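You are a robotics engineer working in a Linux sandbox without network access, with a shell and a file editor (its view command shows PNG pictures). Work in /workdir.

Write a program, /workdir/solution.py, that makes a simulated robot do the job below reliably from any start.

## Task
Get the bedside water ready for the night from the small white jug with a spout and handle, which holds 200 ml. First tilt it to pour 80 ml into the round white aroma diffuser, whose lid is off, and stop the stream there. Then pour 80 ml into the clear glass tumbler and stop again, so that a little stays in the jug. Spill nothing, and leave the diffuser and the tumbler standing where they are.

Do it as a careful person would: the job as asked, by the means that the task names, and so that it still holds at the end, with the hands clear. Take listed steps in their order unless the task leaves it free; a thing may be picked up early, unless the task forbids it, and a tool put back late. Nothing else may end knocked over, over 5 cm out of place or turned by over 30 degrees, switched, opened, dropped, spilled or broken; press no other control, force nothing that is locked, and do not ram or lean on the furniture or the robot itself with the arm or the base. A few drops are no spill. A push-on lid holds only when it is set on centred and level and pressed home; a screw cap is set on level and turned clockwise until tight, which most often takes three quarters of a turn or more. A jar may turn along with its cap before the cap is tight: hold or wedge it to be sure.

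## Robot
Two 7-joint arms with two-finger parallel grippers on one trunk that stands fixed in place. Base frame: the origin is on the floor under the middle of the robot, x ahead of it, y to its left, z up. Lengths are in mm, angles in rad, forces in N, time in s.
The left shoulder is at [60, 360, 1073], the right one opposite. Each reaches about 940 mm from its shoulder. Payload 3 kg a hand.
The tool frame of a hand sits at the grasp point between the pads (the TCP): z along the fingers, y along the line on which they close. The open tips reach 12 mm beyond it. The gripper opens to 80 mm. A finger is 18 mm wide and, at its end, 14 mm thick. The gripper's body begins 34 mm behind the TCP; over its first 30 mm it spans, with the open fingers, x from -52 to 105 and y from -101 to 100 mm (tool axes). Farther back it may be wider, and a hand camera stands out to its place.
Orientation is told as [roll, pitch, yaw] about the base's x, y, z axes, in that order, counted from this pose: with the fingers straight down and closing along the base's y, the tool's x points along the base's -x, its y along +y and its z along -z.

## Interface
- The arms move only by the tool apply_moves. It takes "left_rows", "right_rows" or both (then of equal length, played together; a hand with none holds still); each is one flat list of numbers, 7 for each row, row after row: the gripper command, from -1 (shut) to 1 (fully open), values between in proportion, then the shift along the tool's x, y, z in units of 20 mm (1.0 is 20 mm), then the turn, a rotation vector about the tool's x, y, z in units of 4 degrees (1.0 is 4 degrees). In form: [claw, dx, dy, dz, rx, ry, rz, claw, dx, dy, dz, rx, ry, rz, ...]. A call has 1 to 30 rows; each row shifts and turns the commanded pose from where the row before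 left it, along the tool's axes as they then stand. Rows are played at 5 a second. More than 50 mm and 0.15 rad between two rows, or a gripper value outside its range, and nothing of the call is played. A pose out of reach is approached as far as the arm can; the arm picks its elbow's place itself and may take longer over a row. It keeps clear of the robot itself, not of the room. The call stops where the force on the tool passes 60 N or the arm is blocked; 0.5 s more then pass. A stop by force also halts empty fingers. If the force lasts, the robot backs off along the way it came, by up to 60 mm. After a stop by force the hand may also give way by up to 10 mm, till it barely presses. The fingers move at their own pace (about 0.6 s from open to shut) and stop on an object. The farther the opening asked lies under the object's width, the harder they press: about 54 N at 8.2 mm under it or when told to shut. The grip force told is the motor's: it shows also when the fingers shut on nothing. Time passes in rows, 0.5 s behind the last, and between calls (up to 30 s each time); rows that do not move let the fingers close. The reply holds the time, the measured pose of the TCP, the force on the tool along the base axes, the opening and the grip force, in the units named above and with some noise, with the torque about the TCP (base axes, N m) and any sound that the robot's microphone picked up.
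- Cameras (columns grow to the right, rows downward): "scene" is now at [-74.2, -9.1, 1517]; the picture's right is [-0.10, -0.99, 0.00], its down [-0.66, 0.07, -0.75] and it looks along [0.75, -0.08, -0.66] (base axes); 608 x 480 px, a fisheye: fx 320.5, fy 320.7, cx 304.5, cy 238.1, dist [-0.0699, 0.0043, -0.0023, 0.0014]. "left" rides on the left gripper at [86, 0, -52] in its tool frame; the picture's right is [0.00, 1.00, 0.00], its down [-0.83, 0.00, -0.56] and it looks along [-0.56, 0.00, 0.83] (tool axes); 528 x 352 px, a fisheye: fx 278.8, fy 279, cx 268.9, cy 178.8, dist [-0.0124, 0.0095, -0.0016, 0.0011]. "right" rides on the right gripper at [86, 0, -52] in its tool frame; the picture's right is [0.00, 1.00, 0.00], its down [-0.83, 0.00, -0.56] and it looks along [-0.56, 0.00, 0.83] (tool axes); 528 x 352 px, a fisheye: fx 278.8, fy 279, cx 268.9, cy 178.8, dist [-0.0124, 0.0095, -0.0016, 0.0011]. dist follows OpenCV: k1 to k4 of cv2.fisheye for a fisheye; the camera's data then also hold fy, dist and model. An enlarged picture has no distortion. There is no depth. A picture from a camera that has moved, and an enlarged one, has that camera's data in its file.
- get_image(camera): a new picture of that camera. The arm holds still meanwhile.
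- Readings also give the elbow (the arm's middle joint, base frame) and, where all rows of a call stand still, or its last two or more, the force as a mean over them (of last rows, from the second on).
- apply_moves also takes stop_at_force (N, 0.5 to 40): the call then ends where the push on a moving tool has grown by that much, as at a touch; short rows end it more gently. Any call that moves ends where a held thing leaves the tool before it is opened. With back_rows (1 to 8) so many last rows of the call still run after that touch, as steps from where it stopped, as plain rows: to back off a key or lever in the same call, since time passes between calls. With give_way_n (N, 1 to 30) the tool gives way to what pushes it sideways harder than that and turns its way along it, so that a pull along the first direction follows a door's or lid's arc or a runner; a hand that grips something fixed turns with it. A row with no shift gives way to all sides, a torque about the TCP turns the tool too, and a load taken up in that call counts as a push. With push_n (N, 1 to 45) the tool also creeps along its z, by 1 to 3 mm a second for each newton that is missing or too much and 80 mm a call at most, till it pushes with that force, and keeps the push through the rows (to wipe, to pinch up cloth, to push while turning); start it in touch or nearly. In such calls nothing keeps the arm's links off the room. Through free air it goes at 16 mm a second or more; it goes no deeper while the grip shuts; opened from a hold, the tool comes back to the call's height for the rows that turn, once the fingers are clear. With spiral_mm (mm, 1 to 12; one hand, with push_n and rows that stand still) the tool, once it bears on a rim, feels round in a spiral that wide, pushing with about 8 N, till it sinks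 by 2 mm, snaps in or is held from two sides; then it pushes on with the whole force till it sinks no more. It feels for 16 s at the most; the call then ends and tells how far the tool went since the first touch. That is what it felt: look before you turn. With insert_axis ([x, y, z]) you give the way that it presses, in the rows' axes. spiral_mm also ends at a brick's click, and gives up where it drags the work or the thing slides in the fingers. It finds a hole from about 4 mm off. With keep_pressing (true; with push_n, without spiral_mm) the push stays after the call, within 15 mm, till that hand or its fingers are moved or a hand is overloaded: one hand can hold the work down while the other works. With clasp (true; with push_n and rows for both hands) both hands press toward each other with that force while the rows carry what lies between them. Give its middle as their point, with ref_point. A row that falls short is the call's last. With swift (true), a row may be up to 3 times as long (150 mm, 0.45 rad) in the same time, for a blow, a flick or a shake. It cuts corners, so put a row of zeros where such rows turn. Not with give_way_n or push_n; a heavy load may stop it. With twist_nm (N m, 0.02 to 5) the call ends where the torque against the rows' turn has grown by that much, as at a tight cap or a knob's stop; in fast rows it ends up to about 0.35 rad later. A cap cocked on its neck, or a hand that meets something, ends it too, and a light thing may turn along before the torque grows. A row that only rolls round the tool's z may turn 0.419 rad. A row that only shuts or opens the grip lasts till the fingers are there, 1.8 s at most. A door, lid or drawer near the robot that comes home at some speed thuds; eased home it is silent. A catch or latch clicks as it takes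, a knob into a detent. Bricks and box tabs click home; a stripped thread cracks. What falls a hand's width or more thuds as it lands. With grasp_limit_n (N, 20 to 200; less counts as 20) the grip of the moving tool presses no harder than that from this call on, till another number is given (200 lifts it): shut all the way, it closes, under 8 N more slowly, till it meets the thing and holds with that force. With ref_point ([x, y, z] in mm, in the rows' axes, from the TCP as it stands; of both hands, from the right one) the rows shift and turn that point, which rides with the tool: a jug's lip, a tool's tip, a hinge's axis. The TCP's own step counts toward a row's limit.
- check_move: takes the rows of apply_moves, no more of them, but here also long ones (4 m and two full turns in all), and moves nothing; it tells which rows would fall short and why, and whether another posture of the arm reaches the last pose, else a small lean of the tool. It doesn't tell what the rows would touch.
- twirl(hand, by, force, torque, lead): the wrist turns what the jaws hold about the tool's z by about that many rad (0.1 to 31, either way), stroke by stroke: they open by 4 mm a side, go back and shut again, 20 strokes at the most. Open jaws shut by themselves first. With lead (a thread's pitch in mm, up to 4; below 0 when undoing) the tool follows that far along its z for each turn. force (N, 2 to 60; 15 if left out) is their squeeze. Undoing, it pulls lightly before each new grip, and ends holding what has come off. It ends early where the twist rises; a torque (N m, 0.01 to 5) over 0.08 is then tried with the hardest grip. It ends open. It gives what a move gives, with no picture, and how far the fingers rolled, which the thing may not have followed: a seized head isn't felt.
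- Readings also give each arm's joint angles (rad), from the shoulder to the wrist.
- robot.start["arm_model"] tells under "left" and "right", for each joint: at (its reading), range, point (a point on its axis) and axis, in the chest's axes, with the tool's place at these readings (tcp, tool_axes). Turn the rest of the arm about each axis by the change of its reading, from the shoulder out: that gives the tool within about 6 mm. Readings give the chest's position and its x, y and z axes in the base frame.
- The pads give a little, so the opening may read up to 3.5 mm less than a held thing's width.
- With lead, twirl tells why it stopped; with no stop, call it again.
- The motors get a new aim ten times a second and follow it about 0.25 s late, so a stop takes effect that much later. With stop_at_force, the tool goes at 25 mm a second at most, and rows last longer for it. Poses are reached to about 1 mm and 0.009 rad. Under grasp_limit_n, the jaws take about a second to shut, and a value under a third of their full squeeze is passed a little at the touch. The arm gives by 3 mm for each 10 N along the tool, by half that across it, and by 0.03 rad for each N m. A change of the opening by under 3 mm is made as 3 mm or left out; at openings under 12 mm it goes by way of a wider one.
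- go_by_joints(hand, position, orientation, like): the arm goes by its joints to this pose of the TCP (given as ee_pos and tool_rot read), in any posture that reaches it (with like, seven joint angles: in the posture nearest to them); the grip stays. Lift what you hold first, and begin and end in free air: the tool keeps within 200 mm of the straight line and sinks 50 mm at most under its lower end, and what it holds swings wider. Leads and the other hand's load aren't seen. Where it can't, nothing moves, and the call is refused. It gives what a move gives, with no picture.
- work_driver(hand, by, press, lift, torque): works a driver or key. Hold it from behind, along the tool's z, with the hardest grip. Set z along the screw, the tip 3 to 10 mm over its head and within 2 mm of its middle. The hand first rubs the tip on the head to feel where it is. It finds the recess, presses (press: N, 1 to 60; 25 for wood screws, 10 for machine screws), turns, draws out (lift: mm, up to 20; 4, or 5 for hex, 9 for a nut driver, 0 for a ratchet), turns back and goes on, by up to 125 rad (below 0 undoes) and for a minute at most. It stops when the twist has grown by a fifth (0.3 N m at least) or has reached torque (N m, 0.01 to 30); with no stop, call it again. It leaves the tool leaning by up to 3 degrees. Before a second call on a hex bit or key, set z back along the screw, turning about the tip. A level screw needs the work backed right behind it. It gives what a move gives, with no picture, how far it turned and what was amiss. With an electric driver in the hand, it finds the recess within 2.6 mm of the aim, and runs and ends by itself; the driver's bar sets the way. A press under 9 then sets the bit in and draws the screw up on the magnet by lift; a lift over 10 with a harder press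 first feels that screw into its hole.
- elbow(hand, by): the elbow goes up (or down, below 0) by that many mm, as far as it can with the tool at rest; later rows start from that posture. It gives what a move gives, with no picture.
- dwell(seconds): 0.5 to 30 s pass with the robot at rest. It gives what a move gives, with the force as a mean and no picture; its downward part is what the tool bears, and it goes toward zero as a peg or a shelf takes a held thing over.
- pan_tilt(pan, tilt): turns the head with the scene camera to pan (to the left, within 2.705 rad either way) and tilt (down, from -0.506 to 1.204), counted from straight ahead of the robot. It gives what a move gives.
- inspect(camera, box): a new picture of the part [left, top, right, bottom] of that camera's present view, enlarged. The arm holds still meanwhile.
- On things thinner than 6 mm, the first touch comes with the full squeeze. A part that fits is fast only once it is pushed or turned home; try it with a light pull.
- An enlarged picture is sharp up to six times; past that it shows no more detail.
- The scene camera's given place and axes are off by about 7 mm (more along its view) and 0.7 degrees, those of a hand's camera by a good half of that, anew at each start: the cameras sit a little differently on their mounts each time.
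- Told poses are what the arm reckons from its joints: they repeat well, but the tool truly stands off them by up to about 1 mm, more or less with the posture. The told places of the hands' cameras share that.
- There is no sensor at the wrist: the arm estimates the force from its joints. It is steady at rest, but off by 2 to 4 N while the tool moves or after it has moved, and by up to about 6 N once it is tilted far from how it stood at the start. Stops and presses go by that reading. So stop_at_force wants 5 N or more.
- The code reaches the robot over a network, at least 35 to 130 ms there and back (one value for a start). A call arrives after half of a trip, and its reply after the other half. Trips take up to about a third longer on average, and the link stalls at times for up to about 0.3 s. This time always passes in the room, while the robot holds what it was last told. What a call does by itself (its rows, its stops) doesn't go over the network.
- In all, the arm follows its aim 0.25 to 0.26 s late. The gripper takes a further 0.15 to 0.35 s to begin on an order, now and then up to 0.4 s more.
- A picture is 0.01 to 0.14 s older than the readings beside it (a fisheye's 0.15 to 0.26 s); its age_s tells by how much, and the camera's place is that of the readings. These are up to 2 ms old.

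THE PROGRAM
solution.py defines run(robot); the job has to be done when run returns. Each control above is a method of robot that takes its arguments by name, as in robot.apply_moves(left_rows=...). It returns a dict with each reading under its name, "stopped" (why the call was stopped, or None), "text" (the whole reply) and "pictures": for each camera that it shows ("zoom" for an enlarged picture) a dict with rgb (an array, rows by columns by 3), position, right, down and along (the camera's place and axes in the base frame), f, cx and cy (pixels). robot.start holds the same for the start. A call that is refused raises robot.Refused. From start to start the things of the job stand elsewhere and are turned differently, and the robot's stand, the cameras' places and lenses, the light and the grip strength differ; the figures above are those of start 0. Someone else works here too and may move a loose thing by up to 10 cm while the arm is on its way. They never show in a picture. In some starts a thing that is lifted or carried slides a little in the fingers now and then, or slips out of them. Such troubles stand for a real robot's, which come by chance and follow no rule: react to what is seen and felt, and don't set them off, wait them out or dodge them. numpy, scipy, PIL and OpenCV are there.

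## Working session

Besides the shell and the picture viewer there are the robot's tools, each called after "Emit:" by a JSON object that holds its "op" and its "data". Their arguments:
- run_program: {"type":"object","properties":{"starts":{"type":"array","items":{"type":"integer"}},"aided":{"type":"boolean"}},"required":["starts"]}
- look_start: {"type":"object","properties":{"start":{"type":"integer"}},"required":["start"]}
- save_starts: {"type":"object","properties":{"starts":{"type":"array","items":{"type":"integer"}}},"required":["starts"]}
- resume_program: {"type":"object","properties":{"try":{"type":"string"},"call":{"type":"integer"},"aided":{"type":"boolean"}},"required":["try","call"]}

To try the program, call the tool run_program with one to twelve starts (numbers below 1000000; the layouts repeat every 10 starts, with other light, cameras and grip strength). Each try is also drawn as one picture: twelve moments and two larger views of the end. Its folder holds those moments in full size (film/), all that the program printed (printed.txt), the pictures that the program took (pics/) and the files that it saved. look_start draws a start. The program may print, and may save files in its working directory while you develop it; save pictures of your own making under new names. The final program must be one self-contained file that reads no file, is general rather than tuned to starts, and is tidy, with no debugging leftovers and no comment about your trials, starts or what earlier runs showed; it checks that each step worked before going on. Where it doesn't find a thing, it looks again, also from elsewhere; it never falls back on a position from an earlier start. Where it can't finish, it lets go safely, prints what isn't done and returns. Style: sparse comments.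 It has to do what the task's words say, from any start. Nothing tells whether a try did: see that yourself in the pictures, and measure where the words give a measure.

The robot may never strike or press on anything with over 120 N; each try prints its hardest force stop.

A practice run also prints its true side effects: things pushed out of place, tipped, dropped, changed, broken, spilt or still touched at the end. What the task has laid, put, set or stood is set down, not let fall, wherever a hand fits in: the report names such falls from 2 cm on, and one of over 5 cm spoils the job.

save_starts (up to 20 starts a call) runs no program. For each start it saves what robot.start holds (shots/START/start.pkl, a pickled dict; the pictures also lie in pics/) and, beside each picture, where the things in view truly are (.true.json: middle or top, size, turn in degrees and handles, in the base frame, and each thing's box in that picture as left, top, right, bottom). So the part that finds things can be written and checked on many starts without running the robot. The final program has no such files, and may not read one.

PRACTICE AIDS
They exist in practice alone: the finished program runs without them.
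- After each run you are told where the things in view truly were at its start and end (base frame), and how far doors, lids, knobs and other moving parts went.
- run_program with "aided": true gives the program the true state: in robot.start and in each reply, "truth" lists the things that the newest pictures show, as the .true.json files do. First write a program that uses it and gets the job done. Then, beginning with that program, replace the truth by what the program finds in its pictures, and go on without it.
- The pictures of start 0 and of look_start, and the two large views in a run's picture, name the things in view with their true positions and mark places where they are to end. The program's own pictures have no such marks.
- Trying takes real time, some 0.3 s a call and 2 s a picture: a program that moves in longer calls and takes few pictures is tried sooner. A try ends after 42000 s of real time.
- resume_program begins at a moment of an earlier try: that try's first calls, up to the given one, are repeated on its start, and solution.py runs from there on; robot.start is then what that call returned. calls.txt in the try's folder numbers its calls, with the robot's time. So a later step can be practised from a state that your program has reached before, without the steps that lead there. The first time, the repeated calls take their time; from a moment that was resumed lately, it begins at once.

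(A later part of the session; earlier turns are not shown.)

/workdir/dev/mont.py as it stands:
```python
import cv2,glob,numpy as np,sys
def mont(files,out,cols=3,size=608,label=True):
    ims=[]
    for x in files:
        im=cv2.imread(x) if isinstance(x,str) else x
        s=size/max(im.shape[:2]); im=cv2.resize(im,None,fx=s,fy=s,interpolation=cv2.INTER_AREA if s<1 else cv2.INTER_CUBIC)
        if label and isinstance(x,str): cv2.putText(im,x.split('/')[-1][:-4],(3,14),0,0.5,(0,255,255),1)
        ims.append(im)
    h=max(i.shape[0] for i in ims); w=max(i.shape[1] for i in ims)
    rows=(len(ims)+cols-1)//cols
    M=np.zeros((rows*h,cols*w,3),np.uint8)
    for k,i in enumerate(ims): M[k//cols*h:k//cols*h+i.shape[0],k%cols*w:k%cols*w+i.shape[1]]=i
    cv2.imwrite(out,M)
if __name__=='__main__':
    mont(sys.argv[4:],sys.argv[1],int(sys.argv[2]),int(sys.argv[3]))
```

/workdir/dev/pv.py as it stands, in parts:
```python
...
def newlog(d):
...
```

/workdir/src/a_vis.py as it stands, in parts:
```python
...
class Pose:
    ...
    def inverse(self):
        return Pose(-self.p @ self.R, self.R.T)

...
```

```bash
cd /workdir; cat src/a_vis.py; cat dev/z_log.py; cat dev/z_var.py; cat dev/pv.py
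```

```text
"""Pours 80 ml from the jug into the aroma diffuser, then 80 ml into the tumbler.

The things are found by laying their outlines on the pictures. The right hand moves the jug by its neck to
the table's front, takes it by the handle, pours by the scale under the diffuser and by the jug's tilt, and
puts the jug back. Lengths are in mm, amounts in ml.
"""
from contextlib import suppress

import cv2
import numpy as np
from scipy.interpolate import CubicSpline
from scipy.spatial.transform import Rotation

X, Y, Z = np.eye(3)
ZERO = np.zeros(3)
rad = np.radians


def norm(v):
    return np.linalg.norm(v, axis=-1)


def unit(v):
    return v / (norm(v)[..., None] + 1e-12)


def dot(a, b):
    return np.sum(a * b, axis=-1)


def heading(angle):
    return np.stack([np.cos(angle), np.sin(angle), np.zeros_like(angle)], -1)


def wrap(angle):
    return (angle + np.pi) % (2 * np.pi) - np.pi


def turn(vector):
    return Rotation.from_rotvec(vector).as_matrix()


def turn_of(matrix):
    return Rotation.from_matrix(matrix).as_rotvec()


def spread(span, step):
    return np.arange(-round(span / step), round(span / step) + 1) * step


def grid(span, step, a=X, b=Y):
    t = spread(span, step)
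    return (t[:, None, None] * a + t[:, None] * b).reshape(-1, 3)


class Pose:
    def __init__(self, p, R=np.eye(3)):
        self.p, self.R = np.array(p, float), np.array(R, float)

    def __call__(self, points):
        return self.p + np.asarray(points, float) @ self.R.T

    def __mul__(self, other):
        return Pose(self(other.p), self.R @ other.R)

    def __add__(self, shift):
        return Pose(self.p + shift, self.R)

    def inverse(self):
        return Pose(-self.p @ self.R, self.R.T)

    def near(self, other, distance, angle):
        return norm(self.p - other.p) < distance and norm(turn_of(self.R.T @ other.R)) < angle

    @property
    def yaw(self):
        return np.arctan2(-self.R[0, 1], self.R[1, 1])

    @property
    def tilt(self):
        return np.arctan2(self.R[2, 0], self.R[2, 2])


def placed(p, yaw=0.0, tilt=0.0):
    return Pose(p, turn(Z * yaw) @ turn(-Y * tilt))


# ---------------------------------------------------------------- pictures

PALE, DARK, ANY, LINE = 1, -1, 0, 2     # kinds of edge: pale inside, dark inside, any step, dark line


class View:
    def __init__(self, picture, offset=ZERO):
        self.pos = np.array(picture['position'], float) + offset
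        u, _, vt = np.linalg.svd([picture['right'], picture['down'], picture['along']])
        self.axes = u @ vt
        self.f = np.array([picture['f'], picture.get('fy', picture['f'])], float)
        self.centre = np.array([picture['cx'], picture['cy']], float)
        self.dist = picture['dist'] if picture.get('model') == 'fisheye' else None
        self.raw = np.array(picture['rgb'], np.float32)
        self.raw /= np.percentile(self.raw[::6, ::6], 95)
        self.size = np.array(self.raw.shape[1::-1])
        self.blurred = {}

    def project(self, points):
        q = (points - self.pos) @ self.axes.T
        if self.dist is None:
            return q[..., :2] / np.maximum(q[..., 2:], 1.0) * self.f + self.centre
        r = np.hypot(q[..., 0], q[..., 1]) + 1e-9
        t = np.arctan2(r, q[..., 2])
        scale = t * np.polyval([*self.dist[::-1], 1.0], t * t) / r
        return q[..., :2] * scale[..., None] * self.f + self.centre

    def shows(self, points, margin=4):
        uv = self.project(points)
        return np.all((uv > margin) & (uv < self.size - margin), -1)

    def pixel(self, point):
        """Width of a pixel at that point."""
        return float(norm(point - self.pos) / self.f[0])

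    def colour(self, points, blur=0.7):
        blur = round(blur, 1)
        if blur not in self.blurred:
            self.blurred[blur] = cv2.GaussianBlur(self.raw, (0, 0), blur)
        uv = self.project(points).astype(np.float32).reshape(1, -1, 2)
        parts = [cv2.remap(self.blurred[blur], uv[:, i:i + 30000], None, cv2.INTER_LINEAR,
                           borderMode=cv2.BORDER_REPLICATE) for i in range(0, uv.shape[1], 30000)]
        return np.hstack(parts).reshape(points.shape)

    def contrast(self, points, normals, kinds, width):
        """How strongly the picture shows an edge of the given kind at each point."""
        pixel = self.pixel(points.reshape(-1, 3).mean(0))
        width = max(width, pixel)
        side = normals * np.where(kinds == LINE, 1.5 + 1.5 * width, width)[:, None]
        blur = 0.7 * width / pixel
        inner, outer = self.colour(points - side, blur), self.colour(points + side, blur)
        step = inner - outer
        found = np.where(kinds * step[..., 2] >= 0, norm(step), 0)
        if np.any(kinds == LINE):
            dip = (inner + outer - 2 * self.colour(points, blur)).mean(-1) - 0.7 * np.abs(step.mean(-1))
            found = np.where(kinds == LINE, np.maximum(dip, 0), found)
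        return found


# ---------------------------------------------------------------- shapes
# A shape maps an eye in the thing's frame to a list of edges: points, outward normals, kind, which are seen.
# Origins lie on the table, the jug's x points to its handle, and profiles are (radius, height).

JUG_WALL = np.array([(25.5, 0), (31.9, 15), (37.45, 36), (35.75, 52), (31.9, 68), (29.8, 82), (31.3, 98)])
HANDLE = np.array([(35.8, 86.2), (46.5, 88.7), (57.2, 86.5), (66.2, 80.2), (71.1, 71.2), (71.7, 63.1),
                   (68.8, 54.8), (61.8, 43.8), (52.4, 34.5), (40, 28)])
GLOBE = np.array([(55.9, 44), (62.9, 70), (60.5, 96), (45.6, 120)])
GLASS = np.array([(34.5, 0), (39.5, 90)])


def spline(profile):
    return CubicSpline(profile[:, 1], profile[:, 0])


def ring(radius, height, kind, eye):
    out = heading(np.linspace(0, 2 * np.pi, 90, endpoint=False))
    points = radius * out + height * Z
    return points, unit(np.cross(np.cross(Z, out), eye - points)), kind, np.ones(90, bool)


def flanks(profile, kind, eye, n=160):
    z = np.linspace(profile[0, 1] + 2, profile[-1, 1] - 2, n)
    wall = spline(profile)
    r, slope = wall(z), wall(z, 1)
    cosine = (r + slope * (eye[2] - z)) / np.hypot(eye[0], eye[1])
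    apart = np.arccos(np.clip(cosine, -1, 1))
    out = heading(np.arctan2(eye[1], eye[0]) + np.r_[apart, -apart])
    z, r, slope = (np.tile(a, 2)[:, None] for a in (z, r, slope))
    return r * out + z * Z, unit(out - slope * Z), kind, np.tile(np.abs(cosine) < 1, 2)


def meets_jug(points, direction):
    q = points[:, None] + unit(direction)[:, None] * np.arange(0, 130, 4.0)[:, None]
    wall = np.interp(q[..., 2], JUG_WALL[:, 1], JUG_WALL[:, 0], left=0, right=0)
    return np.any(np.hypot(q[..., 0], q[..., 1]) < wall - 0.5, 1)


def screen(balls, radius):
    """Tells for which points the line of sight passes through one of the balls."""
    return lambda points, eye: np.any(norm(np.cross(unit(points - eye)[:, None], balls - eye)) < radius, 1)


def jug_rim(angle):
    radius = 29.7 + 7.4 * np.exp(-(angle / 0.34) ** 2)
    return 99.7 * Z - radius[:, None] * heading(angle)


def jug_shape(eye, kind=PALE):
    points, out, _, seen = flanks(JUG_WALL, kind, eye)
    seen &= ~meets_jug(points, eye - points) & ((points[:, 2] < 80) | (points[:, 0] > -22))
    edges = [(points, out, kind, seen)]

    angle = np.linspace(-np.pi, np.pi, 90, endpoint=False)
    rim = jug_rim(angle)
    sight = unit(rim - eye)
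    out = unit(np.cross(sight, jug_rim(angle + 0.01) - jug_rim(angle - 0.01)))
    near_side = dot(sight[:, :2], rim[:, :2]) < 0
    edges.append((rim + 1.7 * out, out, kind, ~meets_jug(rim + 4 * out, sight)))
    edges.append((rim - 1.7 * out, out, DARK, meets_jug(rim - 3 * out + 8 * sight, sight) & near_side))

    curve = CubicSpline(np.arange(len(HANDLE)), np.insert(HANDLE, 1, 0, 1))
    s = np.linspace(0.4, len(HANDLE) - 1.2, 60)
    line, along = curve(s), unit(curve(s, 1))
    strap = np.array([4.45, 6.6, 4.45])
    for side in (1, -1):
        out = side * unit(np.cross(along, eye - line))
        points = line + strap * unit(strap * out)
        free = ~meets_jug(points + out, eye - points) & ~meets_jug(points + out, points - eye)
        edges.append((points, out, kind, free))
    handle = screen(line, 6.2)
    return [(p, n, k, seen & ~handle(p + 3 * n, eye)) for p, n, k, seen in edges]


def held_jug_shape(eye):
    return jug_shape(eye, ANY)


def diffuser_shape(eye):
    return [flanks(GLOBE, PALE, eye), ring(38.8, 122, DARK, eye)]


def tumbler_shape(eye):
    return [flanks(GLASS, ANY, eye, 18), ring(39.1, 91.6, LINE, eye)]


def water_shape(level):
    return lambda eye: [ring(spline(GLASS)(level) - 2.5, level, DARK, eye)]


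def display_shape(eye):
    t = np.linspace(-0.85, 0.85, 12)[:, None]
    sides = [(out + t * np.cross(Z, out)) * [19, 12.75, 0] for out in (X, Y, -X, -Y)]
    return [(p, unit(np.cross(p[1] - p[0], eye - p)), DARK, np.ones(12, bool)) for p in sides]


def pads_shape(gap):
    sides = np.array([((9.45, 9.5, -6.75), (9.45, 9.5, 9.15)), ((9.45, 9.5, 9.15), (9.45, 0, 9.15)),
                      ((-6.6, 0, -6.75), (-6.6, 7.85, -6.75)), ((-6.6, 7.85, -6.75), (9.45, 7.85, -6.75))])

    def shape(eye):
        edges = []
        for sign in (1, -1):
            for a, b in (sides + Y * gap / 2) * [1, sign, 1]:
                points = a + np.linspace(0.2, 0.8, 8)[:, None] * (b - a)
                edges.append((points, sign * unit(np.cross(b - a, eye - points)), DARK, np.ones(8, bool)))
        return edges
    return shape


def behind_fingers(tool, gap):
    balls = [(0, side * (gap / 2 + y), z) for side in (1, -1) for y, z in ((8, 3), (8, -4), (18, -18), (30, -28))]
    return screen(tool(balls), 13)


def behind_load(tool, jug):
    hand = tool([(0, y, -68) for y in range(-75, 76, 30)])
    return screen(np.vstack([hand, jug([(0, 0, 25), (0, 0, 50), (0, 0, 80), (40, 0, 60)])]), 42)


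# ---------------------------------------------------------------- finding things

def outline(view, shape, pose, hidden):
    edges = shape(pose.inverse()(view.pos))
    points = pose(np.vstack([e[0] for e in edges]))
    normals = np.vstack([e[1] for e in edges]) @ pose.R.T
    kinds = np.concatenate([np.full(len(e[0]), e[2]) for e in edges])
    length = np.cumsum(norm(np.cross(np.diff(points, axis=0, prepend=0), unit(points - view.pos))))
    spaced = np.diff(length // (0.5 + 2.5 * view.pixel(pose.p)), prepend=-1) > 0
    seen = np.concatenate([e[3] for e in edges]) & spaced & view.shows(points)
    if hidden is not None:
        seen &= ~hidden(points, view.pos)
    return points[seen], normals[seen], kinds[seen]


def scan(view, shape, pose, shifts, width, hidden=None):
    """How well the outline agrees with the picture after each shift."""
    points, normals, kinds = outline(view, shape, pose, hidden)
    if len(points) < 12:
        return np.zeros(len(shifts))
    found = view.contrast(points + shifts[:, None], normals, kinds, width)
    return np.mean(found / (found + 0.15), -1)


def search(view, shape, poses, span, step, hidden=None):
    """The poses, each shifted over the table to where it agrees most; the best comes first."""
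    shifts = grid(span, step)
    score = np.array([scan(view, shape, pose, shifts, 0.8 * step, hidden) for pose in poses])
    return [poses[i] + shifts[np.argmax(score[i])] for i in np.argsort(-score.max(1))]


def peaks(score, places, count, apart):
    score, found = score.astype(float), []
    for _ in range(count):
        found.append(places[np.argmax(score)])
        score[norm(places - found[-1]) < apart] = -np.inf
    return found


def nearest_edges(view, points, normals, kinds, reach):
    """Offset along each normal to the best edge within reach, and that edge's strength."""
    step = max(view.pixel(points.mean(0)) / 2, reach / 12)
    t = spread(reach + 1.5 * step, step)
    found = view.contrast(points + t[:, None, None] * normals, normals, kinds, max(step, 0.4)).T
    peak = (found[:, 1:-1] >= found[:, :-2]) & (found[:, 1:-1] > found[:, 2:])
    best = np.argmax(peak * found[:, 1:-1] / (1 + (t[1:-1] / reach) ** 2), 1)
    rows = np.arange(len(points))
    a, b, c = (found[rows, best + k] for k in range(3))
    between = np.clip((a - c) / (2 * (a - 2 * b + c) - 1e-9), -0.5, 0.5)
    return t[best + 1] + step * between, b * peak[rows, best]


def fit(view, shape, pose, freedom, reaches, hidden=None, pivot=ZERO):
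    """Moves the pose till its outline lies on the picture's edges; freedom is along and about x, y, z.
    Returns the pose and the share of the outline that found an edge."""
    start, change, freedom = pose, np.zeros(6), np.asarray(freedom, float)
    pixel = view.pixel(pose.p)
    tolerance = 0.3 + 0.5 * pixel
    for reach in reaches:
        points, normals, kinds = outline(view, shape, pose, hidden)
        if len(points) < 12:
            return start, 0.0
        offset, strength = nearest_edges(view, points, normals, kinds, reach + pixel)
        J = np.hstack([normals, np.cross(points - pose(pivot), normals)]) * freedom
        target = offset + J @ change
        for slack in (1, 0.6, 0.4, 0.25, 0.25):
            miss = (target - J @ change) / max(reach * slack, tolerance)
            weight = strength / (strength + 0.08) / (1 + miss ** 2) ** 2 / (3 * tolerance) ** 2
            change = np.linalg.solve((J.T * weight) @ J + np.eye(6), (J.T * weight) @ target)
        shift, spin = np.split(change * freedom, 2)
        pose = Pose(start(pivot) + shift, turn(spin) @ start.R) * Pose(-pivot)
    return pose, float(np.mean((np.abs(target - J @ change) < 1.5 * tolerance) & (strength > 0.03)))


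def best_fit(fits, least):
    pose, share = max(fits, key=lambda found: found[1])
    return pose if share >= least else None


def locate(view, shape, guesses, span, swing=0.0, rise=0.0, hidden=None, least=0.62):
    """Pose of a standing thing near one of the guesses, turned by up to swing, higher or lower by up to
    rise; None if the picture doesn't show it."""
    shifts, fits = grid(span, 4.5), []
    for guess in guesses:
        score = np.max([scan(view, shape, placed(guess.p, guess.yaw + a), shifts, 3.6, hidden)
                        for a in spread(swing, rad(36))], 0)
        for shift in peaks(score, shifts, 1 + (span + 80) // 100, 20):
            poses = [placed(guess.p + shift + h * Z, guess.yaw + a)
                     for a in spread(swing, rad(7.5)) for h in spread(rise, 8)]
            fits += [fit(view, shape, pose, [6, 6, rise, 0, 0, min(swing, 0.2)], (5, 3, 2, 1), hidden)
                     for pose in search(view, shape, poses, 10, 2, hidden)[:5]]
    return best_fit(fits, least)


def find_top(view, height):
    """The wooden table top: the pose of its middle and its side's length, or None."""
    places = np.array([500, 0, height]) + grid(700, 4)
    tint = np.log(view.colour(places) / np.percentile(view.raw[::6, ::6], 85, (0, 1)) + 0.02)
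    red, yellow = -np.diff(tint).T
    wood = (0.05 < red) & (red < 0.7) & (yellow > 0.15) & (tint[:, 1] > -1.3) & view.shows(places)
    wood = cv2.morphologyEx(wood.reshape(351, 351).astype(np.uint8), cv2.MORPH_OPEN, np.ones((3, 3)))
    labels = cv2.connectedComponents(cv2.dilate(wood, np.ones((13, 13))))[1].ravel() * wood.ravel()
    areas = np.bincount(labels, minlength=2)[1:]
    if areas.max() < 2000:
        return None
    middle, sides, angle = cv2.minAreaRect(places[labels == np.argmax(areas) + 1, :2].astype(np.float32))
    return placed([*middle, height], rad(angle)), np.mean(sides)


def camera_offset(shots):
    """Where the hand's camera truly sits against its told place, from how it sees the finger pads."""
    sight = unit(np.array([86.0, 0, -52]))
    shifts = (grid(13, 1.3, Y, np.cross(Y, sight)) + spread(14, 2)[:, None, None] * sight).reshape(-1, 3)
    shots = [(View(picture), pads_shape(gap), tool) for picture, tool, gap in shots]
    rough = shifts[np.argmax(sum(scan(view, pads, tool, shifts @ tool.R.T, 1.0) for view, pads, tool in shots))]
    found = [fit(view, pads, tool * Pose(rough), [9, 9, 9, 0, 0, 0], (1.2, 0.8, 0.5))[0].inverse()(tool.p)
             for view, pads, tool in shots]
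    return np.mean(found, 0)


def find_display(view, diffuser):
    places = diffuser.p + 22 * Z + grid(160, 2)
    white = np.median(view.colour(diffuser(50 * heading(spread(np.pi, 0.1)) + 112 * Z)), 0)
    tint = np.log(view.colour(places) / white + 0.05)
    green = np.clip(tint[:, 1] - tint[:, ::2].max(1), -0.03, 0.08) * (tint[:, 1] > -1.0)
    green = cv2.GaussianBlur(green.reshape(161, 161), (0, 0), 5).ravel()
    poses = [placed(p, a) for p in peaks(green, places, 4, 30) for a in spread(np.pi / 2, rad(7.5))]
    return fit(view, display_shape, search(view, display_shape, poses, 9, 1.5)[0], [3, 3, 0, 0, 0, 0.1], (2, 1))[0]


# The display's digits 0 to 9, each as 13 rows of 9 ink levels.
DIGITS = (
    '002332100036776510258778840388425972497203883497102883596102783597102883497103883388414872269767851036787520002343200',
    '001221000024665100257897200366797200232597200110497200000497200000497200000497100111597310245799642367888774134444442',
    '112332100146777520378778951477436972233115972110136962001368731013687410137863100369742111599865552588887873244444432',
    '112332110246777521478879951476437972243226972112457841112689731102468852222115984575214984599757973268888741123454310',
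    '110012210100256620001479840013689830025778830147647830267327830586237941798668974677779985233348952100026730000013420',
    '122222210267766641389766641488422210488533200499777630478668972134224894121002795454214884488657862258888630013444210',
    '001222100024676520158878851378534541487322210598666520599768861598425983597202884488313883269757862036888730012444310',
    '222222221477777762377778983123237962000037730000168510001487300002695100003883000015972000016961000016851000013420000',
    '012332100146667530378657961488314982388314872168756851158878840377546862587202884597202894488546873147777741012444210',
    '012332100146776410378778840597325972596103883597214883389757983147767983023335883244214872378667841147887520012343100',
)
GLYPHS = [cv2.resize(np.array(list(d), np.float32).reshape(13, 9), (27, 39), interpolation=cv2.INTER_CUBIC)
          for d in DIGITS]


def read_display(view, display):
    """The grams that the scale shows, or None."""
    x, y = np.meshgrid(np.arange(-20, 7.5, 0.264), np.arange(9.5, -6, -0.264))
    best, grams = 0.86, None
    for way in (1, -1):
        ink = -view.colour(display(way * (x[..., None] * X + y[..., None] * Y)), 0.5).mean(-1)
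        match = np.array([cv2.matchTemplate(ink, glyph, cv2.TM_CCOEFF_NORMED) for glyph in GLYPHS])
        room = match.shape[2] - 54
        match = np.array([match[:, :, k:k + room].reshape(10, -1) for k in (0, 27, 54)])
        match = match[:, :, np.argmax(match.max(1).sum(0))]
        if match.max(1).min() > best:
            best, grams = match.max(1).min(), int(match.argmax(1) @ [100, 10, 1])
    return grams


def tumbler_content(view, tumbler, hidden):
    """The water in the tumbler by the height of its surface, or None."""
    levels = np.arange(20, 60, 0.25)
    score = [scan(view, water_shape(level), tumbler, ZERO[None], 0.6, hidden)[0] for level in levels]
    return 3.8 * (levels[np.argmax(score)] - 13.2) if max(score) > 0.2 else None


import pickle as _pk
_LOG=[]; _S={'clock':0,'T':{}}
def _tr(*a): open('trace.txt','a').write(f"{_S['clock']:6.1f} "+' '.join(str(np.round(x,2)) if isinstance(x,(float,np.ndarray)) else str(x) for x in a)+'\n')
class _Proxy:
    def __init__(s,r): s._r=r; s.start=r.start; s.Refused=r.Refused
    def __getattr__(s,n):
        def call(**kw):
            r=getattr(s._r,n)(**kw)
            if 'clock' in r: _S['clock']=r['clock']; _S['r']={k:v for k,v in r.items() if k.startswith('right')}
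            if r.get('stopped'): _tr('STOP',r['stopped'])
            if n=='apply_moves' and 'right_rows' in kw: _tr('  move',len(kw['right_rows'])//7,r['right_joint angles'],'F',r['right_force'],'gap',r['right_finger_gap'],r['right_grip_force'])
            for t in r.get('truth') or []: _S['T'][t['name']]=t
            for k,p in (r.get('pictures') or {}).items():
                import sys; f=sys._getframe(); names=[]
                while f and f.f_code.co_name!='work': names.append(f.f_code.co_name); f=f.f_back
                names=[x for x in names if x not in('call','picture','shot','hand_view','head_view','vessel_view','w')][:4]
                p=dict(p); p['rgb']=cv2.imencode('.png',p['rgb'])[1]
                _LOG.append(dict(tag=f"{len(_LOG)}:{'/'.join(names[::-1])}:{k}",pic=p,truth=r.get('truth'),r=_S.get('r'),clock=_S['clock'],state={a:_pk.loads(_pk.dumps(_plain(getattr(_S['job'],a)))) for a in('at','table','mount','head_error','hold','display','poured','water')}))
            return r
        return call
def _plain(x):
    if isinstance(x,Pose): return (x.p,x.R)
    if isinstance(x,dict): return {k:_plain(v) for k,v in x.items()}
    return x
_bf=best_fit
def best_fit(fits,least):
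    _S['q']=round(max(f[1] for f in fits),2); _tr('  q',_S['q']); return _bf(fits,least)
def _after(name,fn):
    old=getattr(Job,name)
    def w(self,*a,**k):
        out=old(self,*a,**k); fn(self,out,*a); return out
    setattr(Job,name,w)
def _track(j,jug):
    g=j.hold.inverse(); t=_S['T'].get('milk jug',{})
    _tr('track tilt',np.degrees(jug.tilt),'true',t.get('tilt'),'seat',np.round(g.p,1),'rot',np.round(np.degrees(turn_of(g.R@HANDLE_GRASP.R.T)),1),'q',_S['q'],'gap',j.arm.gap)
_after('track',_track)
_after('__init__',lambda j,o,*a:_S.update(job=j))
_after('book',lambda j,o,name,*a:_tr('book',name,j.poured[name],'left',j.water))
_after('check_jug',lambda j,o:_tr('jug',np.round(j.table.inverse()(o.p),1),np.degrees(wrap(o.yaw-j.table.yaw)),'q',_S['q']))
_after('measure',lambda j,o,*a:_tr('measure',j.table.p,np.degrees(j.table.yaw),{k:np.round(v.p,1).tolist() for k,v in j.at.items()},j.head_error,j.mount))
def _views(j):
    for b in _S.setdefault('boxes',[np.r_[m-55,m+55].tolist() for m in j.wide.project(j.table([[110,110,20],[130,-90,30]])).astype(int)]): j.robot.inspect(camera='scene',box=b)
_after('survey',lambda j,o:'boxes' in _S or _views(j))
_run=run
def run(robot):
    try:
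        _run(_Proxy(robot)); j=_S['job']
        _views(j)
    finally: _pk.dump(_LOG,open('log.pkl','wb'))
def _variant(j,o,*a):
    if 'var' not in _S:
        _S['var']=k=[2.9,1.0,1.6][int(np.argmin(np.abs(j.at['diffuser'].p[1]-np.array([-213,-37,-64,-86,11,-158,-53]))))%3]
        VESSELS['tumbler']=(GLASS,rad(180),rad(k)); print('pace',k)
_after('measure',_variant)
import sys,pickle,os
sys.path.insert(0,'/workdir/src'); sys.path.insert(0,'/workdir/dev')
import a_vis as V
from a_vis import *
from mont import mont
import time
deg=np.degrees
np.set_printoptions(precision=2,suppress=True,linewidth=200)
def getlog(d,tags=None):
    L=pickle.load(open(f'/workdir/runs/{d}/log.pkl','rb')); B={}
    for e in L:
        e['T']={t['name']:t for t in e['truth'] or []}
        if tags is None or e['tag'] in tags: e['pic']['rgb']=cv2.imdecode(e['pic']['rgb'],1)
        e['tool']=Pose(*e['right']); B[e['tag']]=e
    return B
def truths(B):
    T={}
    for e in list(B.values())[::-1]: T.update(e['T'])
    tz=T['tumbler']['foot_top_z'][0]
    return tz,placed(np.r_[T['aroma diffuser']['centre'][:2],tz]),placed(np.r_[T['tumbler']['centre'][:2],tz]),rad(T['aroma diffuser']['yaw']+180)
def tjug(e,tz):
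    j=e['T']['milk jug']; a=rad(j['yaw']); return placed(np.r_[j['centre'][:2],tz]-19*heading(a),a)
def draw(view,items,size=520,hidden=None,pad=15):
    O=[outline(view,s,p,hidden) for s,p in items]
    uv=view.project(np.vstack([o[0] for o in O])); c=(uv.min(0)+uv.max(0))/2; h=(uv.max(0)-uv.min(0)).max()/2+pad; k=size/2/h
    M=np.array([[k,0,size/2-k*c[0]],[0,k,size/2-k*c[1]]])
    im=cv2.warpAffine(np.clip(view.raw[...,::-1]*215,0,255).astype(np.uint8),M,(size,size),flags=cv2.INTER_CUBIC)
    for o in O:
        P,m,kd=o[:3]
        for a,b,q in zip(view.project(P),view.project(P+2*m),kd):
            a=(M@np.r_[a,1]*16).astype(int); b=(M@np.r_[b,1]*16).astype(int)
            cv2.line(im,tuple(a),tuple(b),{1:(0,0,255),-1:(255,0,0),0:(0,200,0),2:(255,0,255)}[q],1,cv2.LINE_AA,4)
    return im
DOWN=np.diag([-1.,1,-1])
def newlog(d):
    L=pickle.load(open(f'/workdir/runs/{d}/log.pkl','rb'))
    for e in L:
        e['T']={t['name']:t for t in e['truth'] or []}; e['pic']['rgb']=cv2.imdecode(e['pic']['rgb'],1)
        r=e['r']; e['tool']=Pose(r['right_ee_pos'],Rotation.from_euler('xyz',r['right_tool_rot']).as_matrix()@DOWN); e['gap']=r['right_finger_gap']
        s=e['state']; P=lambda x:Pose(*x) if x else None
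        e['at']={k:P(v) for k,v in s['at'].items()}; e['hold']=P(s['hold']); e['table']=P(s['table'])
        e['bgr']=e['pic']['rgb'][...,::-1]
    return L
def vw(e): return View(e['pic'],e['tool'].R@e['state']['mount'] if e['tag'].endswith('right') else e['state']['head_error'])
```

```bash
cd /workdir; cat runs/016_start39/printed.txt; tail -n 150 runs/016_start39/trace.txt | head -5; grep -n "" runs/016_start39/trace.txt | awk 'NR>=45 && NR<=125' | cut -c1-170
```

```text
pace 2.9
Interrupted: the jug is not where it was
Interrupted: not found: jug
Interrupted: not found: jug
Interrupted: not found: jug
Interrupted: not found: jug
Done: 82 of 80 ml poured into the diffuser
Done: 81 of 80 ml poured into the tumbler
The level in the tumbler shows about 81 ml
NOT DONE: the jug was not put back
  17.4   q 0.97
  17.4   q 0.77
  17.4 measure [ 430.12 -135.81  501.86] 49.18 {'jug': [445.3, -44.6, 501.9], 'diffuser': [639.1, -54.0, 501.9], 'tumbler': [354.7, 21.2, 501.9]} [9.99 8.35 1.86] [-1.74 -1.06  1.73]
  19.8   move 5 [0.642, 0.881, 0.019, 2.176, -0.131, 0.087, -0.089] F [2.9, -1.0, -0.3] gap 80.1 0.0
  19.8   q 0.97
45:  68.7 track tilt 59.12 true None seat [64.   3.4 47.6] rot [ 0.  -1.   0.2] q 0.8 gap 7.9
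46:  68.7 book diffuser 81 left 124.93
47:  71.4   move 8 [-0.375, 1.246, 0.51, 1.778, 0.963, 1.244, 0.22] F [1.1, -1.5, -2.3] gap 7.9 43.9
48:  72.5 book diffuser 82 left 122.43
49:  72.5 track tilt 25.2 true None seat [64.1  3.6 47.4] rot [-0.1 -1.1  0.3] q 0.8 gap 7.9
50:  76.0   move 12 [-0.141, 1.211, 0.412, 2.075, 0.707, 1.234, 0.335] F [2.8, 0.1, -2.7] gap 7.9 43.9
51:  76.0 track tilt 41.71 true None seat [64.   3.6 47.2] rot [-0.1 -1.   0.2] q 0.8 gap 7.9
52:  76.0   q 0.96
53:  79.4   move 11 [-0.04, 1.14, 0.38, 2.047, 0.805, 1.307, 0.846] F [1.0, -2.9, -4.6] gap 7.9 44.0
54:  80.8 track tilt 71.07 true None seat [63.9  3.5 47.2] rot [ 0.2 -1.   0.2] q 0.96 gap 7.9
55:  80.8 book tumbler 55.3 left 67.12
56:  82.3   move 3 [-0.03, 1.129, 0.379, 2.047, 0.822, 1.311, 0.911] F [1.2, -2.7, -2.7] gap 7.9 44.1
57:  83.7 track tilt 74.2 true None seat [64.1  3.4 47.5] rot [ 0.1 -1.1  0.2] q 0.96 gap 7.9
58:  83.7 book tumbler 69.0 left 53.42
59:  85.1   move 3 [-0.021, 1.129, 0.377, 2.039, 0.831, 1.325, 0.962] F [2.3, -1.6, -3.1] gap 7.9 43.8
60:  86.5 track tilt 76.93 true None seat [64.2  3.9 47.3] rot [-0.  -1.1  0.2] q 0.96 gap 7.9
61:  86.5 book tumbler 78.21 left 44.22
62:  89.6   move 11 [-0.192, 1.236, 0.443, 2.079, 0.654, 1.206, 0.075] F [2.0, -0.2, -3.6] gap 7.9 43.8
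63:  90.8 book tumbler 80.71 left 41.72
64:  90.8 track tilt 25.15 true None seat [64.2  3.8 47.4] rot [-0.  -1.1  0.2] q 0.96 gap 7.9
65:  93.8   move 11 [-0.653, 1.422, 0.583, 2.135, 1.066, 0.892, -0.62] F [0.6, -1.5, -3.3] gap 7.9 44.7
66:  96.1   move 8 [-0.524, 1.599, 0.48, 1.883, 1.058, 0.988, -0.644] F [4.3, 1.0, -2.6] gap 7.9 44.2
67:  96.1 track tilt -0.08 true None seat [64.2  4.  47.5] rot [-0.1 -1.1  0.3] q 0.96 gap 7.9
68:  97.7   move 4 [-0.492, 1.609, 0.461, 1.85, 1.077, 1.016, -0.654] F [1.1, 1.7, -0.9] gap 7.9 43.9
69:  99.4   move 3 [-0.487, 1.607, 0.459, 1.847, 1.07, 1.019, -0.648] F [4.2, 0.0, -2.4] gap 19.8 0.0
70: 101.2   move 6 [-0.559, 1.55, 0.367, 1.852, 0.99, 1.124, -0.616] F [2.9, 2.0, -0.6] gap 19.8 0.1
71: 105.6   move 19 [0.798, 0.513, -0.119, 2.496, 0.438, 0.15, 0.188] F [1.9, 0.6, -1.9] gap 20.2 0.0
72: 105.6   q 0.25
73: 105.6   q 0.29
74: 110.0   move 17 [0.632, -0.478, -0.454, 2.539, -0.236, 1.047, 0.342] F [1.8, 2.5, 1.5] gap 80.1 0.1
75: 112.3   q 0.53
76: 112.3   q 0.97
77: 112.3   q 0.89
78: 119.2   q 0.52
79: 119.2   q 1.0
80: 119.2   q 0.85
81: 126.4   q 0.53
82: 126.4   q 0.99
83: 126.4   q 0.8
84: 132.6   move 8 [0.826, 0.194, -0.464, 2.342, 0.148, 0.635, -0.597] F [0.8, -0.1, -0.3] gap 80.1 0.1
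85: 134.4   move 6 [0.742, 0.576, -0.291, 2.234, 0.422, 0.382, -0.745] F [3.0, 0.5, 0.4] gap 80.1 0.1
86: 136.3   move 6 [0.963, 0.529, -0.166, 2.487, 0.543, 0.154, -0.571] F [2.0, -1.3, 0.8] gap 80.1 0.0
87: 136.3   q 0.5
88: 136.3   q 0.52
89: 136.3   q 0.97
90: 136.3   q 0.72
91: 149.1   move 3 [1.15, 0.36, -0.284, 2.566, 0.445, 0.248, -0.405] F [1.4, -1.0, -0.1] gap 80.1 0.1
92: 151.1   move 6 [0.796, 0.588, -0.229, 2.347, 0.517, 0.251, -0.745] F [0.7, -1.0, 2.2] gap 80.1 0.1
93: 151.1   q 0.42
94: 151.1   q 0.51
95: 165.3   move 13 [0.724, -0.496, -0.539, 2.529, -0.283, 1.066, 0.379] F [0.1, 1.9, -0.3] gap 80.1 0.1
96: 167.8   q 0.53
97: 167.8   q 0.97
98: 167.8   q 0.91
99: 174.8   q 0.48
100: 174.8   q 0.99
101: 174.8   q 0.86
102: 181.8   q 0.54
103: 181.8   q 1.0
104: 181.8   q 0.78
105: 188.1   move 8 [0.935, 0.209, -0.574, 2.339, 0.19, 0.634, -0.63] F [0.9, -0.3, 1.1] gap 80.1 0.1
106: 189.9   move 6 [0.829, 0.592, -0.368, 2.225, 0.531, 0.405, -0.82] F [0.6, -1.2, -0.3] gap 80.1 0.1
107: 191.8   move 6 [1.031, 0.538, -0.213, 2.473, 0.677, 0.176, -0.674] F [1.8, 0.2, 1.1] gap 80.1 0.0
108: 191.8   q 0.5
109: 191.8   q 0.56
110: 191.8   q 0.95
111: 191.8   q 0.8
112: 204.4   move 3 [1.265, 0.377, -0.38, 2.553, 0.527, 0.272, -0.456] F [1.7, 2.0, 0.7] gap 80.1 0.1
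113: 206.3   move 6 [0.864, 0.602, -0.283, 2.334, 0.623, 0.276, -0.829] F [-0.3, -0.8, 1.3] gap 80.1 0.0
114: 206.3   q 0.4
115: 206.3   q 0.55
116: 220.6   move 13 [0.794, -0.524, -0.606, 2.534, -0.33, 1.072, 0.422] F [1.1, 2.8, 1.3] gap 80.1 0.0
117: 223.1   q 0.53
118: 223.1   q 0.99
119: 223.1   q 0.85
120: 230.0   q 0.52
121: 230.0   q 1.0
122: 230.0   q 0.88
123: 237.0   q 0.58
124: 237.0   q 1.0
125: 237.0   q 0.78
```

View /workdir/runs/016_start39/film.png

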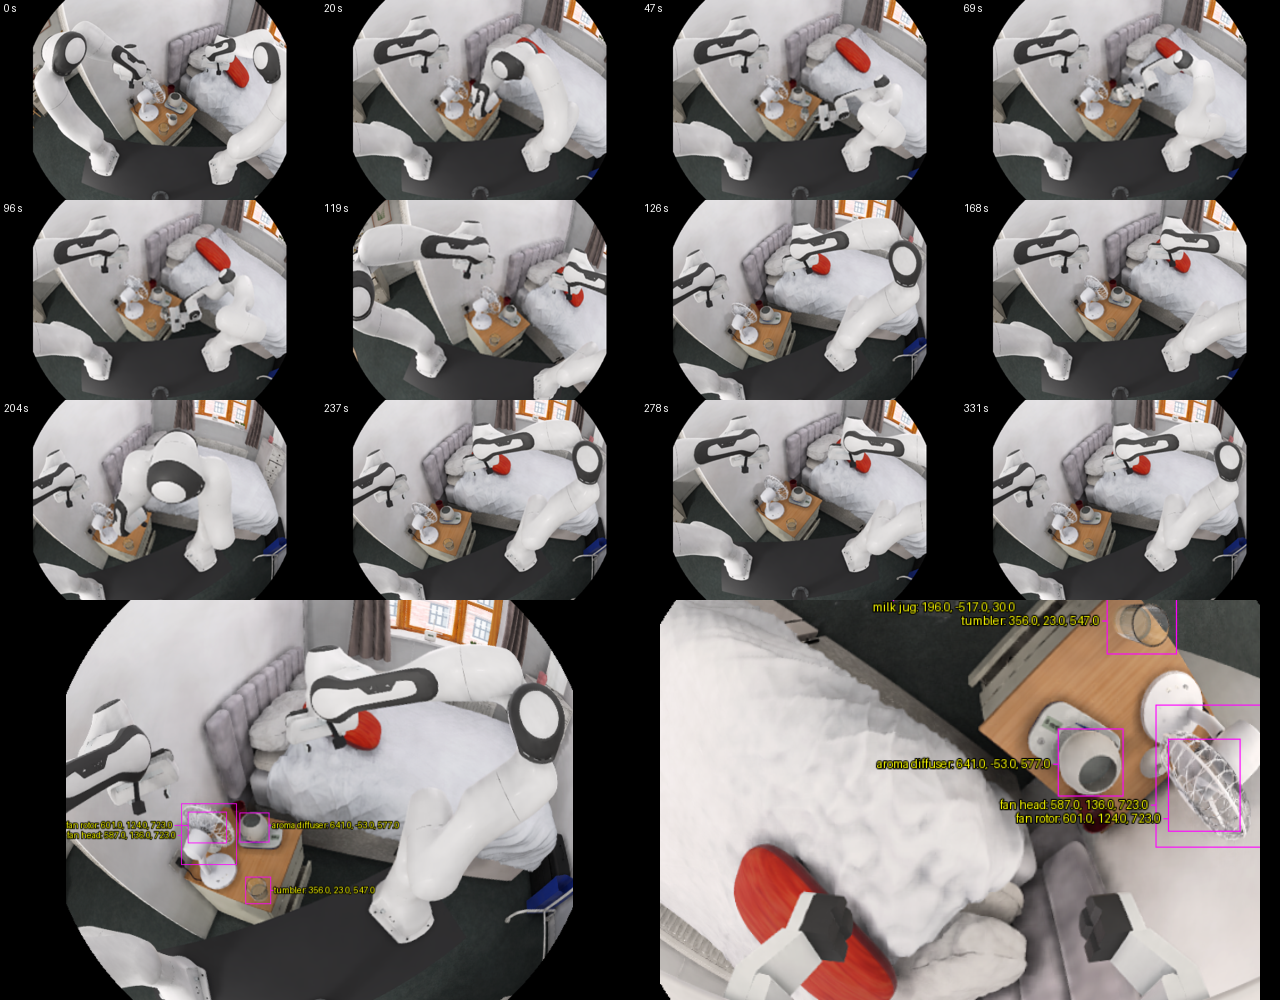

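```bash
cd /workdir; export OMP_NUM_THREADS=1; cat dev/mont.py; ls runs/016_start39/pics | head -80; ls runs/016_start39/film; cat > dev/r1.py <<'E'
from pv import *
L=newlog('016_start39')
for e in L[:40]: print(e['tag'],e['clock'],e['table'] and e['at'].get('jug') and e['table'].inverse()(e['at']['jug'].p))
E
python dev/r1.py; sed -n 1,45p runs/016_start39/trace.txt | cut -c1-170
```

```text
import cv2,glob,numpy as np,sys
def mont(files,out,cols=3,size=608,label=True):
    ims=[]
    for x in files:
        im=cv2.imread(x) if isinstance(x,str) else x
        s=size/max(im.shape[:2]); im=cv2.resize(im,None,fx=s,fy=s,interpolation=cv2.INTER_AREA if s<1 else cv2.INTER_CUBIC)
        if label and isinstance(x,str): cv2.putText(im,x.split('/')[-1][:-4],(3,14),0,0.5,(0,255,255),1)
        ims.append(im)
    h=max(i.shape[0] for i in ims); w=max(i.shape[1] for i in ims)
    rows=(len(ims)+cols-1)//cols
    M=np.zeros((rows*h,cols*w,3),np.uint8)
    for k,i in enumerate(ims): M[k//cols*h:k//cols*h+i.shape[0],k%cols*w:k%cols*w+i.shape[1]]=i
    cv2.imwrite(out,M)
if __name__=='__main__':
    mont(sys.argv[4:],sys.argv[1],int(sys.argv[2]),int(sys.argv[3]))
000_left.json
000_left.png
000_right.json
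000_right.png
000_scene.json
000_scene.png
006_scene.json
006_scene.png
007_zoom.json
007_zoom.png
008_zoom.json
008_zoom.png
009_zoom.json
009_zoom.png
013_right.json
013_right.png
015_right.json
015_right.png
018_right.json
018_right.png
026_right.json
026_right.png
032_right.json
032_right.png
034_right.json
034_right.png
037_right.json
037_right.png
039_right.json
039_right.png
042_right.json
042_right.png
043_zoom.json
043_zoom.png
046_right.json
046_right.png
047_zoom.json
047_zoom.png
051_right.json
051_right.png
052_zoom.json
052_zoom.png
056_right.json
056_right.png
057_zoom.json
057_zoom.png
060_zoom.json
060_zoom.png
061_right.json
061_right.png
064_right.json
064_right.png
065_zoom.json
065_zoom.png
068_right.json
068_right.png
072_right.json
072_right.png
075_right.json
075_right.png
079_right.json
079_right.png
083_right.json
083_right.png
085_right.json
085_right.png
090_right.json
090_right.png
091_right.json
091_right.png
096_scene.json
096_scene.png
097_zoom.json
097_zoom.png
101_scene.json
101_scene.png
102_zoom.json
102_zoom.png
106_scene.json
106_scene.png
00_0s.png
01_20s.png
02_47s.png
03_69s.png
04_96s.png
05_119s.png
06_126s.png
07_168s.png
08_204s.png
09_237s.png
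10_278s.png
11_331s.png
0:survey:scene 6.4 None
1:survey:zoom 6.4 None
2:<lambda>/_views:zoom 6.4 None
3:<lambda>/_views:zoom 6.4 None
4:measure:right 15.4 None
5:measure:right 17.4 None
6:shift_jug/check_jug:right 19.8 [79.   48.13  0.  ]
7:shift_jug/check_jug:right 35.5 [44.   20.   -1.82]
8:take_handle/check_jug:right 46.6 [44.11 20.02 -2.04]
9:take_handle/check_jug:right 50.7 [45.3  19.35 -0.27]
10:take_handle/track:right 52.5 [44.98 19.61 -0.38]
11:take_handle/track:right 55.3 [45.15 19.37 -0.04]
12:fill/approach/track:right 58.0 [45.15 19.37 -0.04]
13:fill/approach:zoom 58.0 [45.15 19.37 -0.04]
14:fill/track:right 62.6 [45.15 19.37 -0.04]
15:fill/book/weigh:zoom 62.6 [45.15 19.37 -0.04]
16:fill/track:right 65.6 [45.15 19.37 -0.04]
17:fill/book/weigh:zoom 65.6 [45.15 19.37 -0.04]
18:fill/track:right 68.7 [45.15 19.37 -0.04]
19:fill/book/weigh:zoom 68.7 [45.15 19.37 -0.04]
20:fill/book/weigh:zoom 72.5 [45.15 19.37 -0.04]
21:fill/track:right 72.5 [45.15 19.37 -0.04]
22:fill/approach/track:right 76.0 [45.15 19.37 -0.04]
23:fill/approach:zoom 76.0 [45.15 19.37 -0.04]
24:fill/track:right 80.8 [45.15 19.37 -0.04]
25:fill/track:right 83.7 [45.15 19.37 -0.04]
26:fill/track:right 86.5 [45.15 19.37 -0.04]
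27:fill/track:right 90.8 [45.15 19.37 -0.04]
28:let_go/leave_handle/track:right 96.1 [45.15 19.37 -0.04]
29:let_go/leave_handle:right 97.7 [45.15 19.37 -0.04]
30:check_jug:right 105.6 [45.15 19.37 -0.04]
31:check_jug:right 105.6 [45.15 19.37 -0.04]
32:survey:scene 112.3 [45.15 19.37 -0.04]
33:survey:zoom 112.3 [45.15 19.37 -0.04]
34:survey:scene 119.2 [57.75 17.02  1.82]
35:survey:zoom 119.2 [57.75 17.02  1.82]
36:survey:scene 126.4 [57.24 20.13  1.82]
37:survey:zoom 126.4 [57.24 20.13  1.82]
38:measure:right 134.4 [55.2  14.81  1.82]
39:measure:right 136.3 [55.2  14.81  1.82]
   4.0   move 7 [0.11, -0.424, 0.038, 2.539, 0.017, 1.026, 0.133] F [3.6, -1.0, 2.2] gap 80.1 0.1
   6.4   q 0.94
   6.4   q 0.97
   6.4   q 0.92
  13.6   move 8 [0.25, 0.171, 0.098, 2.344, -0.031, 0.625, -0.483] F [1.9, 2.2, 0.9] gap 80.1 0.1
  15.4   move 6 [0.314, 0.545, 0.068, 2.253, -0.106, 0.344, -0.386] F [0.2, 0.7, 0.6] gap 80.1 0.1
  17.4   move 6 [0.623, 0.506, 0.033, 2.522, -0.124, 0.117, -0.082] F [2.2, -0.9, 0.7] gap 80.1 0.1
  17.4   q 0.94
  17.4   q 0.97
  17.4   q 0.77
  17.4 measure [ 430.12 -135.81  501.86] 49.18 {'jug': [445.3, -44.6, 501.9], 'diffuser': [639.1, -54.0, 501.9], 'tumbler': [354.7, 21.2, 501.9]} [9.99 8.35 1.86] [-1.74 
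  19.8   move 5 [0.642, 0.881, 0.019, 2.176, -0.131, 0.087, -0.089] F [2.9, -1.0, -0.3] gap 80.1 0.0
  19.8   q 0.97
  19.8 jug [79.7 48.2 -1.8] 0.45 q 0.97
  22.5   move 6 [0.663, 1.005, 0.002, 2.093, -0.129, 0.04, -0.08] F [1.3, 0.2, 1.7] gap 80.1 0.1
  24.6   move 3 [0.66, 1.005, 0.005, 2.093, -0.131, 0.04, -0.082] F [-0.5, 0.0, 0.9] gap 60.7 44.0
  30.6   move 27 [0.283, 1.0, 0.157, 2.082, -1.11, 0.15, -1.749] F [-0.1, 1.4, -4.3] gap 60.7 43.5
  32.1   move 4 [0.291, 1.021, 0.148, 2.065, -1.115, 0.143, -1.742] F [2.5, -0.1, -1.4] gap 60.7 44.2
  33.7   move 3 [0.291, 1.021, 0.148, 2.065, -1.115, 0.143, -1.742] F [2.5, 0.0, 1.5] gap 79.9 0.2
  35.5   move 6 [0.136, 0.693, 0.281, 2.363, -1.047, 0.209, -1.833] F [1.3, 1.5, 1.6] gap 79.9 0.1
  35.5   q 0.92
  35.5 jug [44.1 20.  -2. ] 135.03 q 0.92
  41.1   move 24 [0.646, 0.51, -0.026, 2.517, 0.117, 0.113, 0.435] F [2.8, 1.4, 0.6] gap 20.0 0.1
  44.6   move 14 [-1.145, 1.447, 0.728, 2.351, 0.538, 0.712, -0.274] F [2.1, 0.0, 0.2] gap 20.0 0.1
  46.6   move 7 [-0.857, 1.63, 0.527, 1.955, 0.677, 0.906, -0.471] F [2.0, -0.1, 1.0] gap 20.0 0.1
  46.6   q 0.9
  46.6 jug [45.3 19.3 -0.3] 135.15 q 0.9
  50.7   move 12 [-0.497, 1.613, 0.463, 1.85, 1.068, 1.012, -0.663] F [2.5, -1.0, -1.1] gap 20.0 0.0
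  50.7   q 0.96
  50.7 jug [45.  19.6 -0.4] 134.82 q 0.96
  52.5   move 3 [-0.497, 1.613, 0.463, 1.85, 1.068, 1.012, -0.661] F [2.6, -1.4, 0.1] gap 8.1 43.9
  52.5 track tilt -0.83 true None seat [64.1  3.8 47.4] rot [-0.1 -1.1  0.2] q 0.96 gap 8.1
  55.3   move 9 [-0.586, 1.339, 0.553, 2.164, 1.152, 0.956, -0.653] F [2.7, -0.9, -7.1] gap 8.1 44.3
  55.3 track tilt -0.19 true None seat [64.3  3.5 47. ] rot [-0.1 -1.2  0.1] q 0.96 gap 8.1
  58.0   move 9 [-0.391, 1.255, 0.525, 1.78, 0.949, 1.234, 0.119] F [0.4, -0.2, -4.8] gap 8.1 44.1
  58.0 track tilt 19.17 true None seat [64.2  3.5 47.2] rot [ 0.  -0.8  0.3] q 0.96 gap 8.1
  58.0   q 0.8
  61.2   move 10 [-0.316, 1.211, 0.466, 1.751, 1.018, 1.29, 0.742] F [0.2, -1.4, -6.9] gap 8.1 43.9
  62.6 track tilt 54.5 true None seat [64.   3.6 47.5] rot [-0.1 -1.1  0.2] q 0.8 gap 8.1
  62.6 book diffuser 54 left 146.97
  64.2   move 3 [-0.312, 1.208, 0.464, 1.749, 1.031, 1.292, 0.798] F [0.4, -1.0, -4.7] gap 8.1 43.6
  65.6 track tilt 57.85 true None seat [64.1  3.7 47.5] rot [-0.1 -1.1  0.2] q 0.8 gap 7.9
  65.6 book diffuser 72 left 131.25
  67.3   move 3 [-0.312, 1.21, 0.463, 1.745, 1.033, 1.3, 0.82] F [0.1, -1.7, -4.8] gap 7.9 44.1
  68.7 track tilt 59.12 true None seat [64.   3.4 47.6] rot [ 0.  -1.   0.2] q 0.8 gap 7.9
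```

```bash
cd /workdir; P=runs/016_start39/pics; python dev/mont.py /tmp/m1.png 2 800 $P/034_right.png $P/037_right.png $P/083_right.png $P/085_right.png $P/090_right.png $P/097_zoom.png; sed -n 80,92p runs/016_start39/calls.txt | cut -c1-500
```

```text
80 112.4 s get_image
81 112.6 s inspect
82 118.1 s pan_tilt
83 119.2 s dwell
84 119.3 s get_image
85 119.5 s inspect
86 125.3 s pan_tilt
87 126.4 s dwell
88 126.5 s get_image
89 126.7 s inspect
90 132.6 s apply_moves
91 134.4 s apply_moves
92 134.5 s get_image
```

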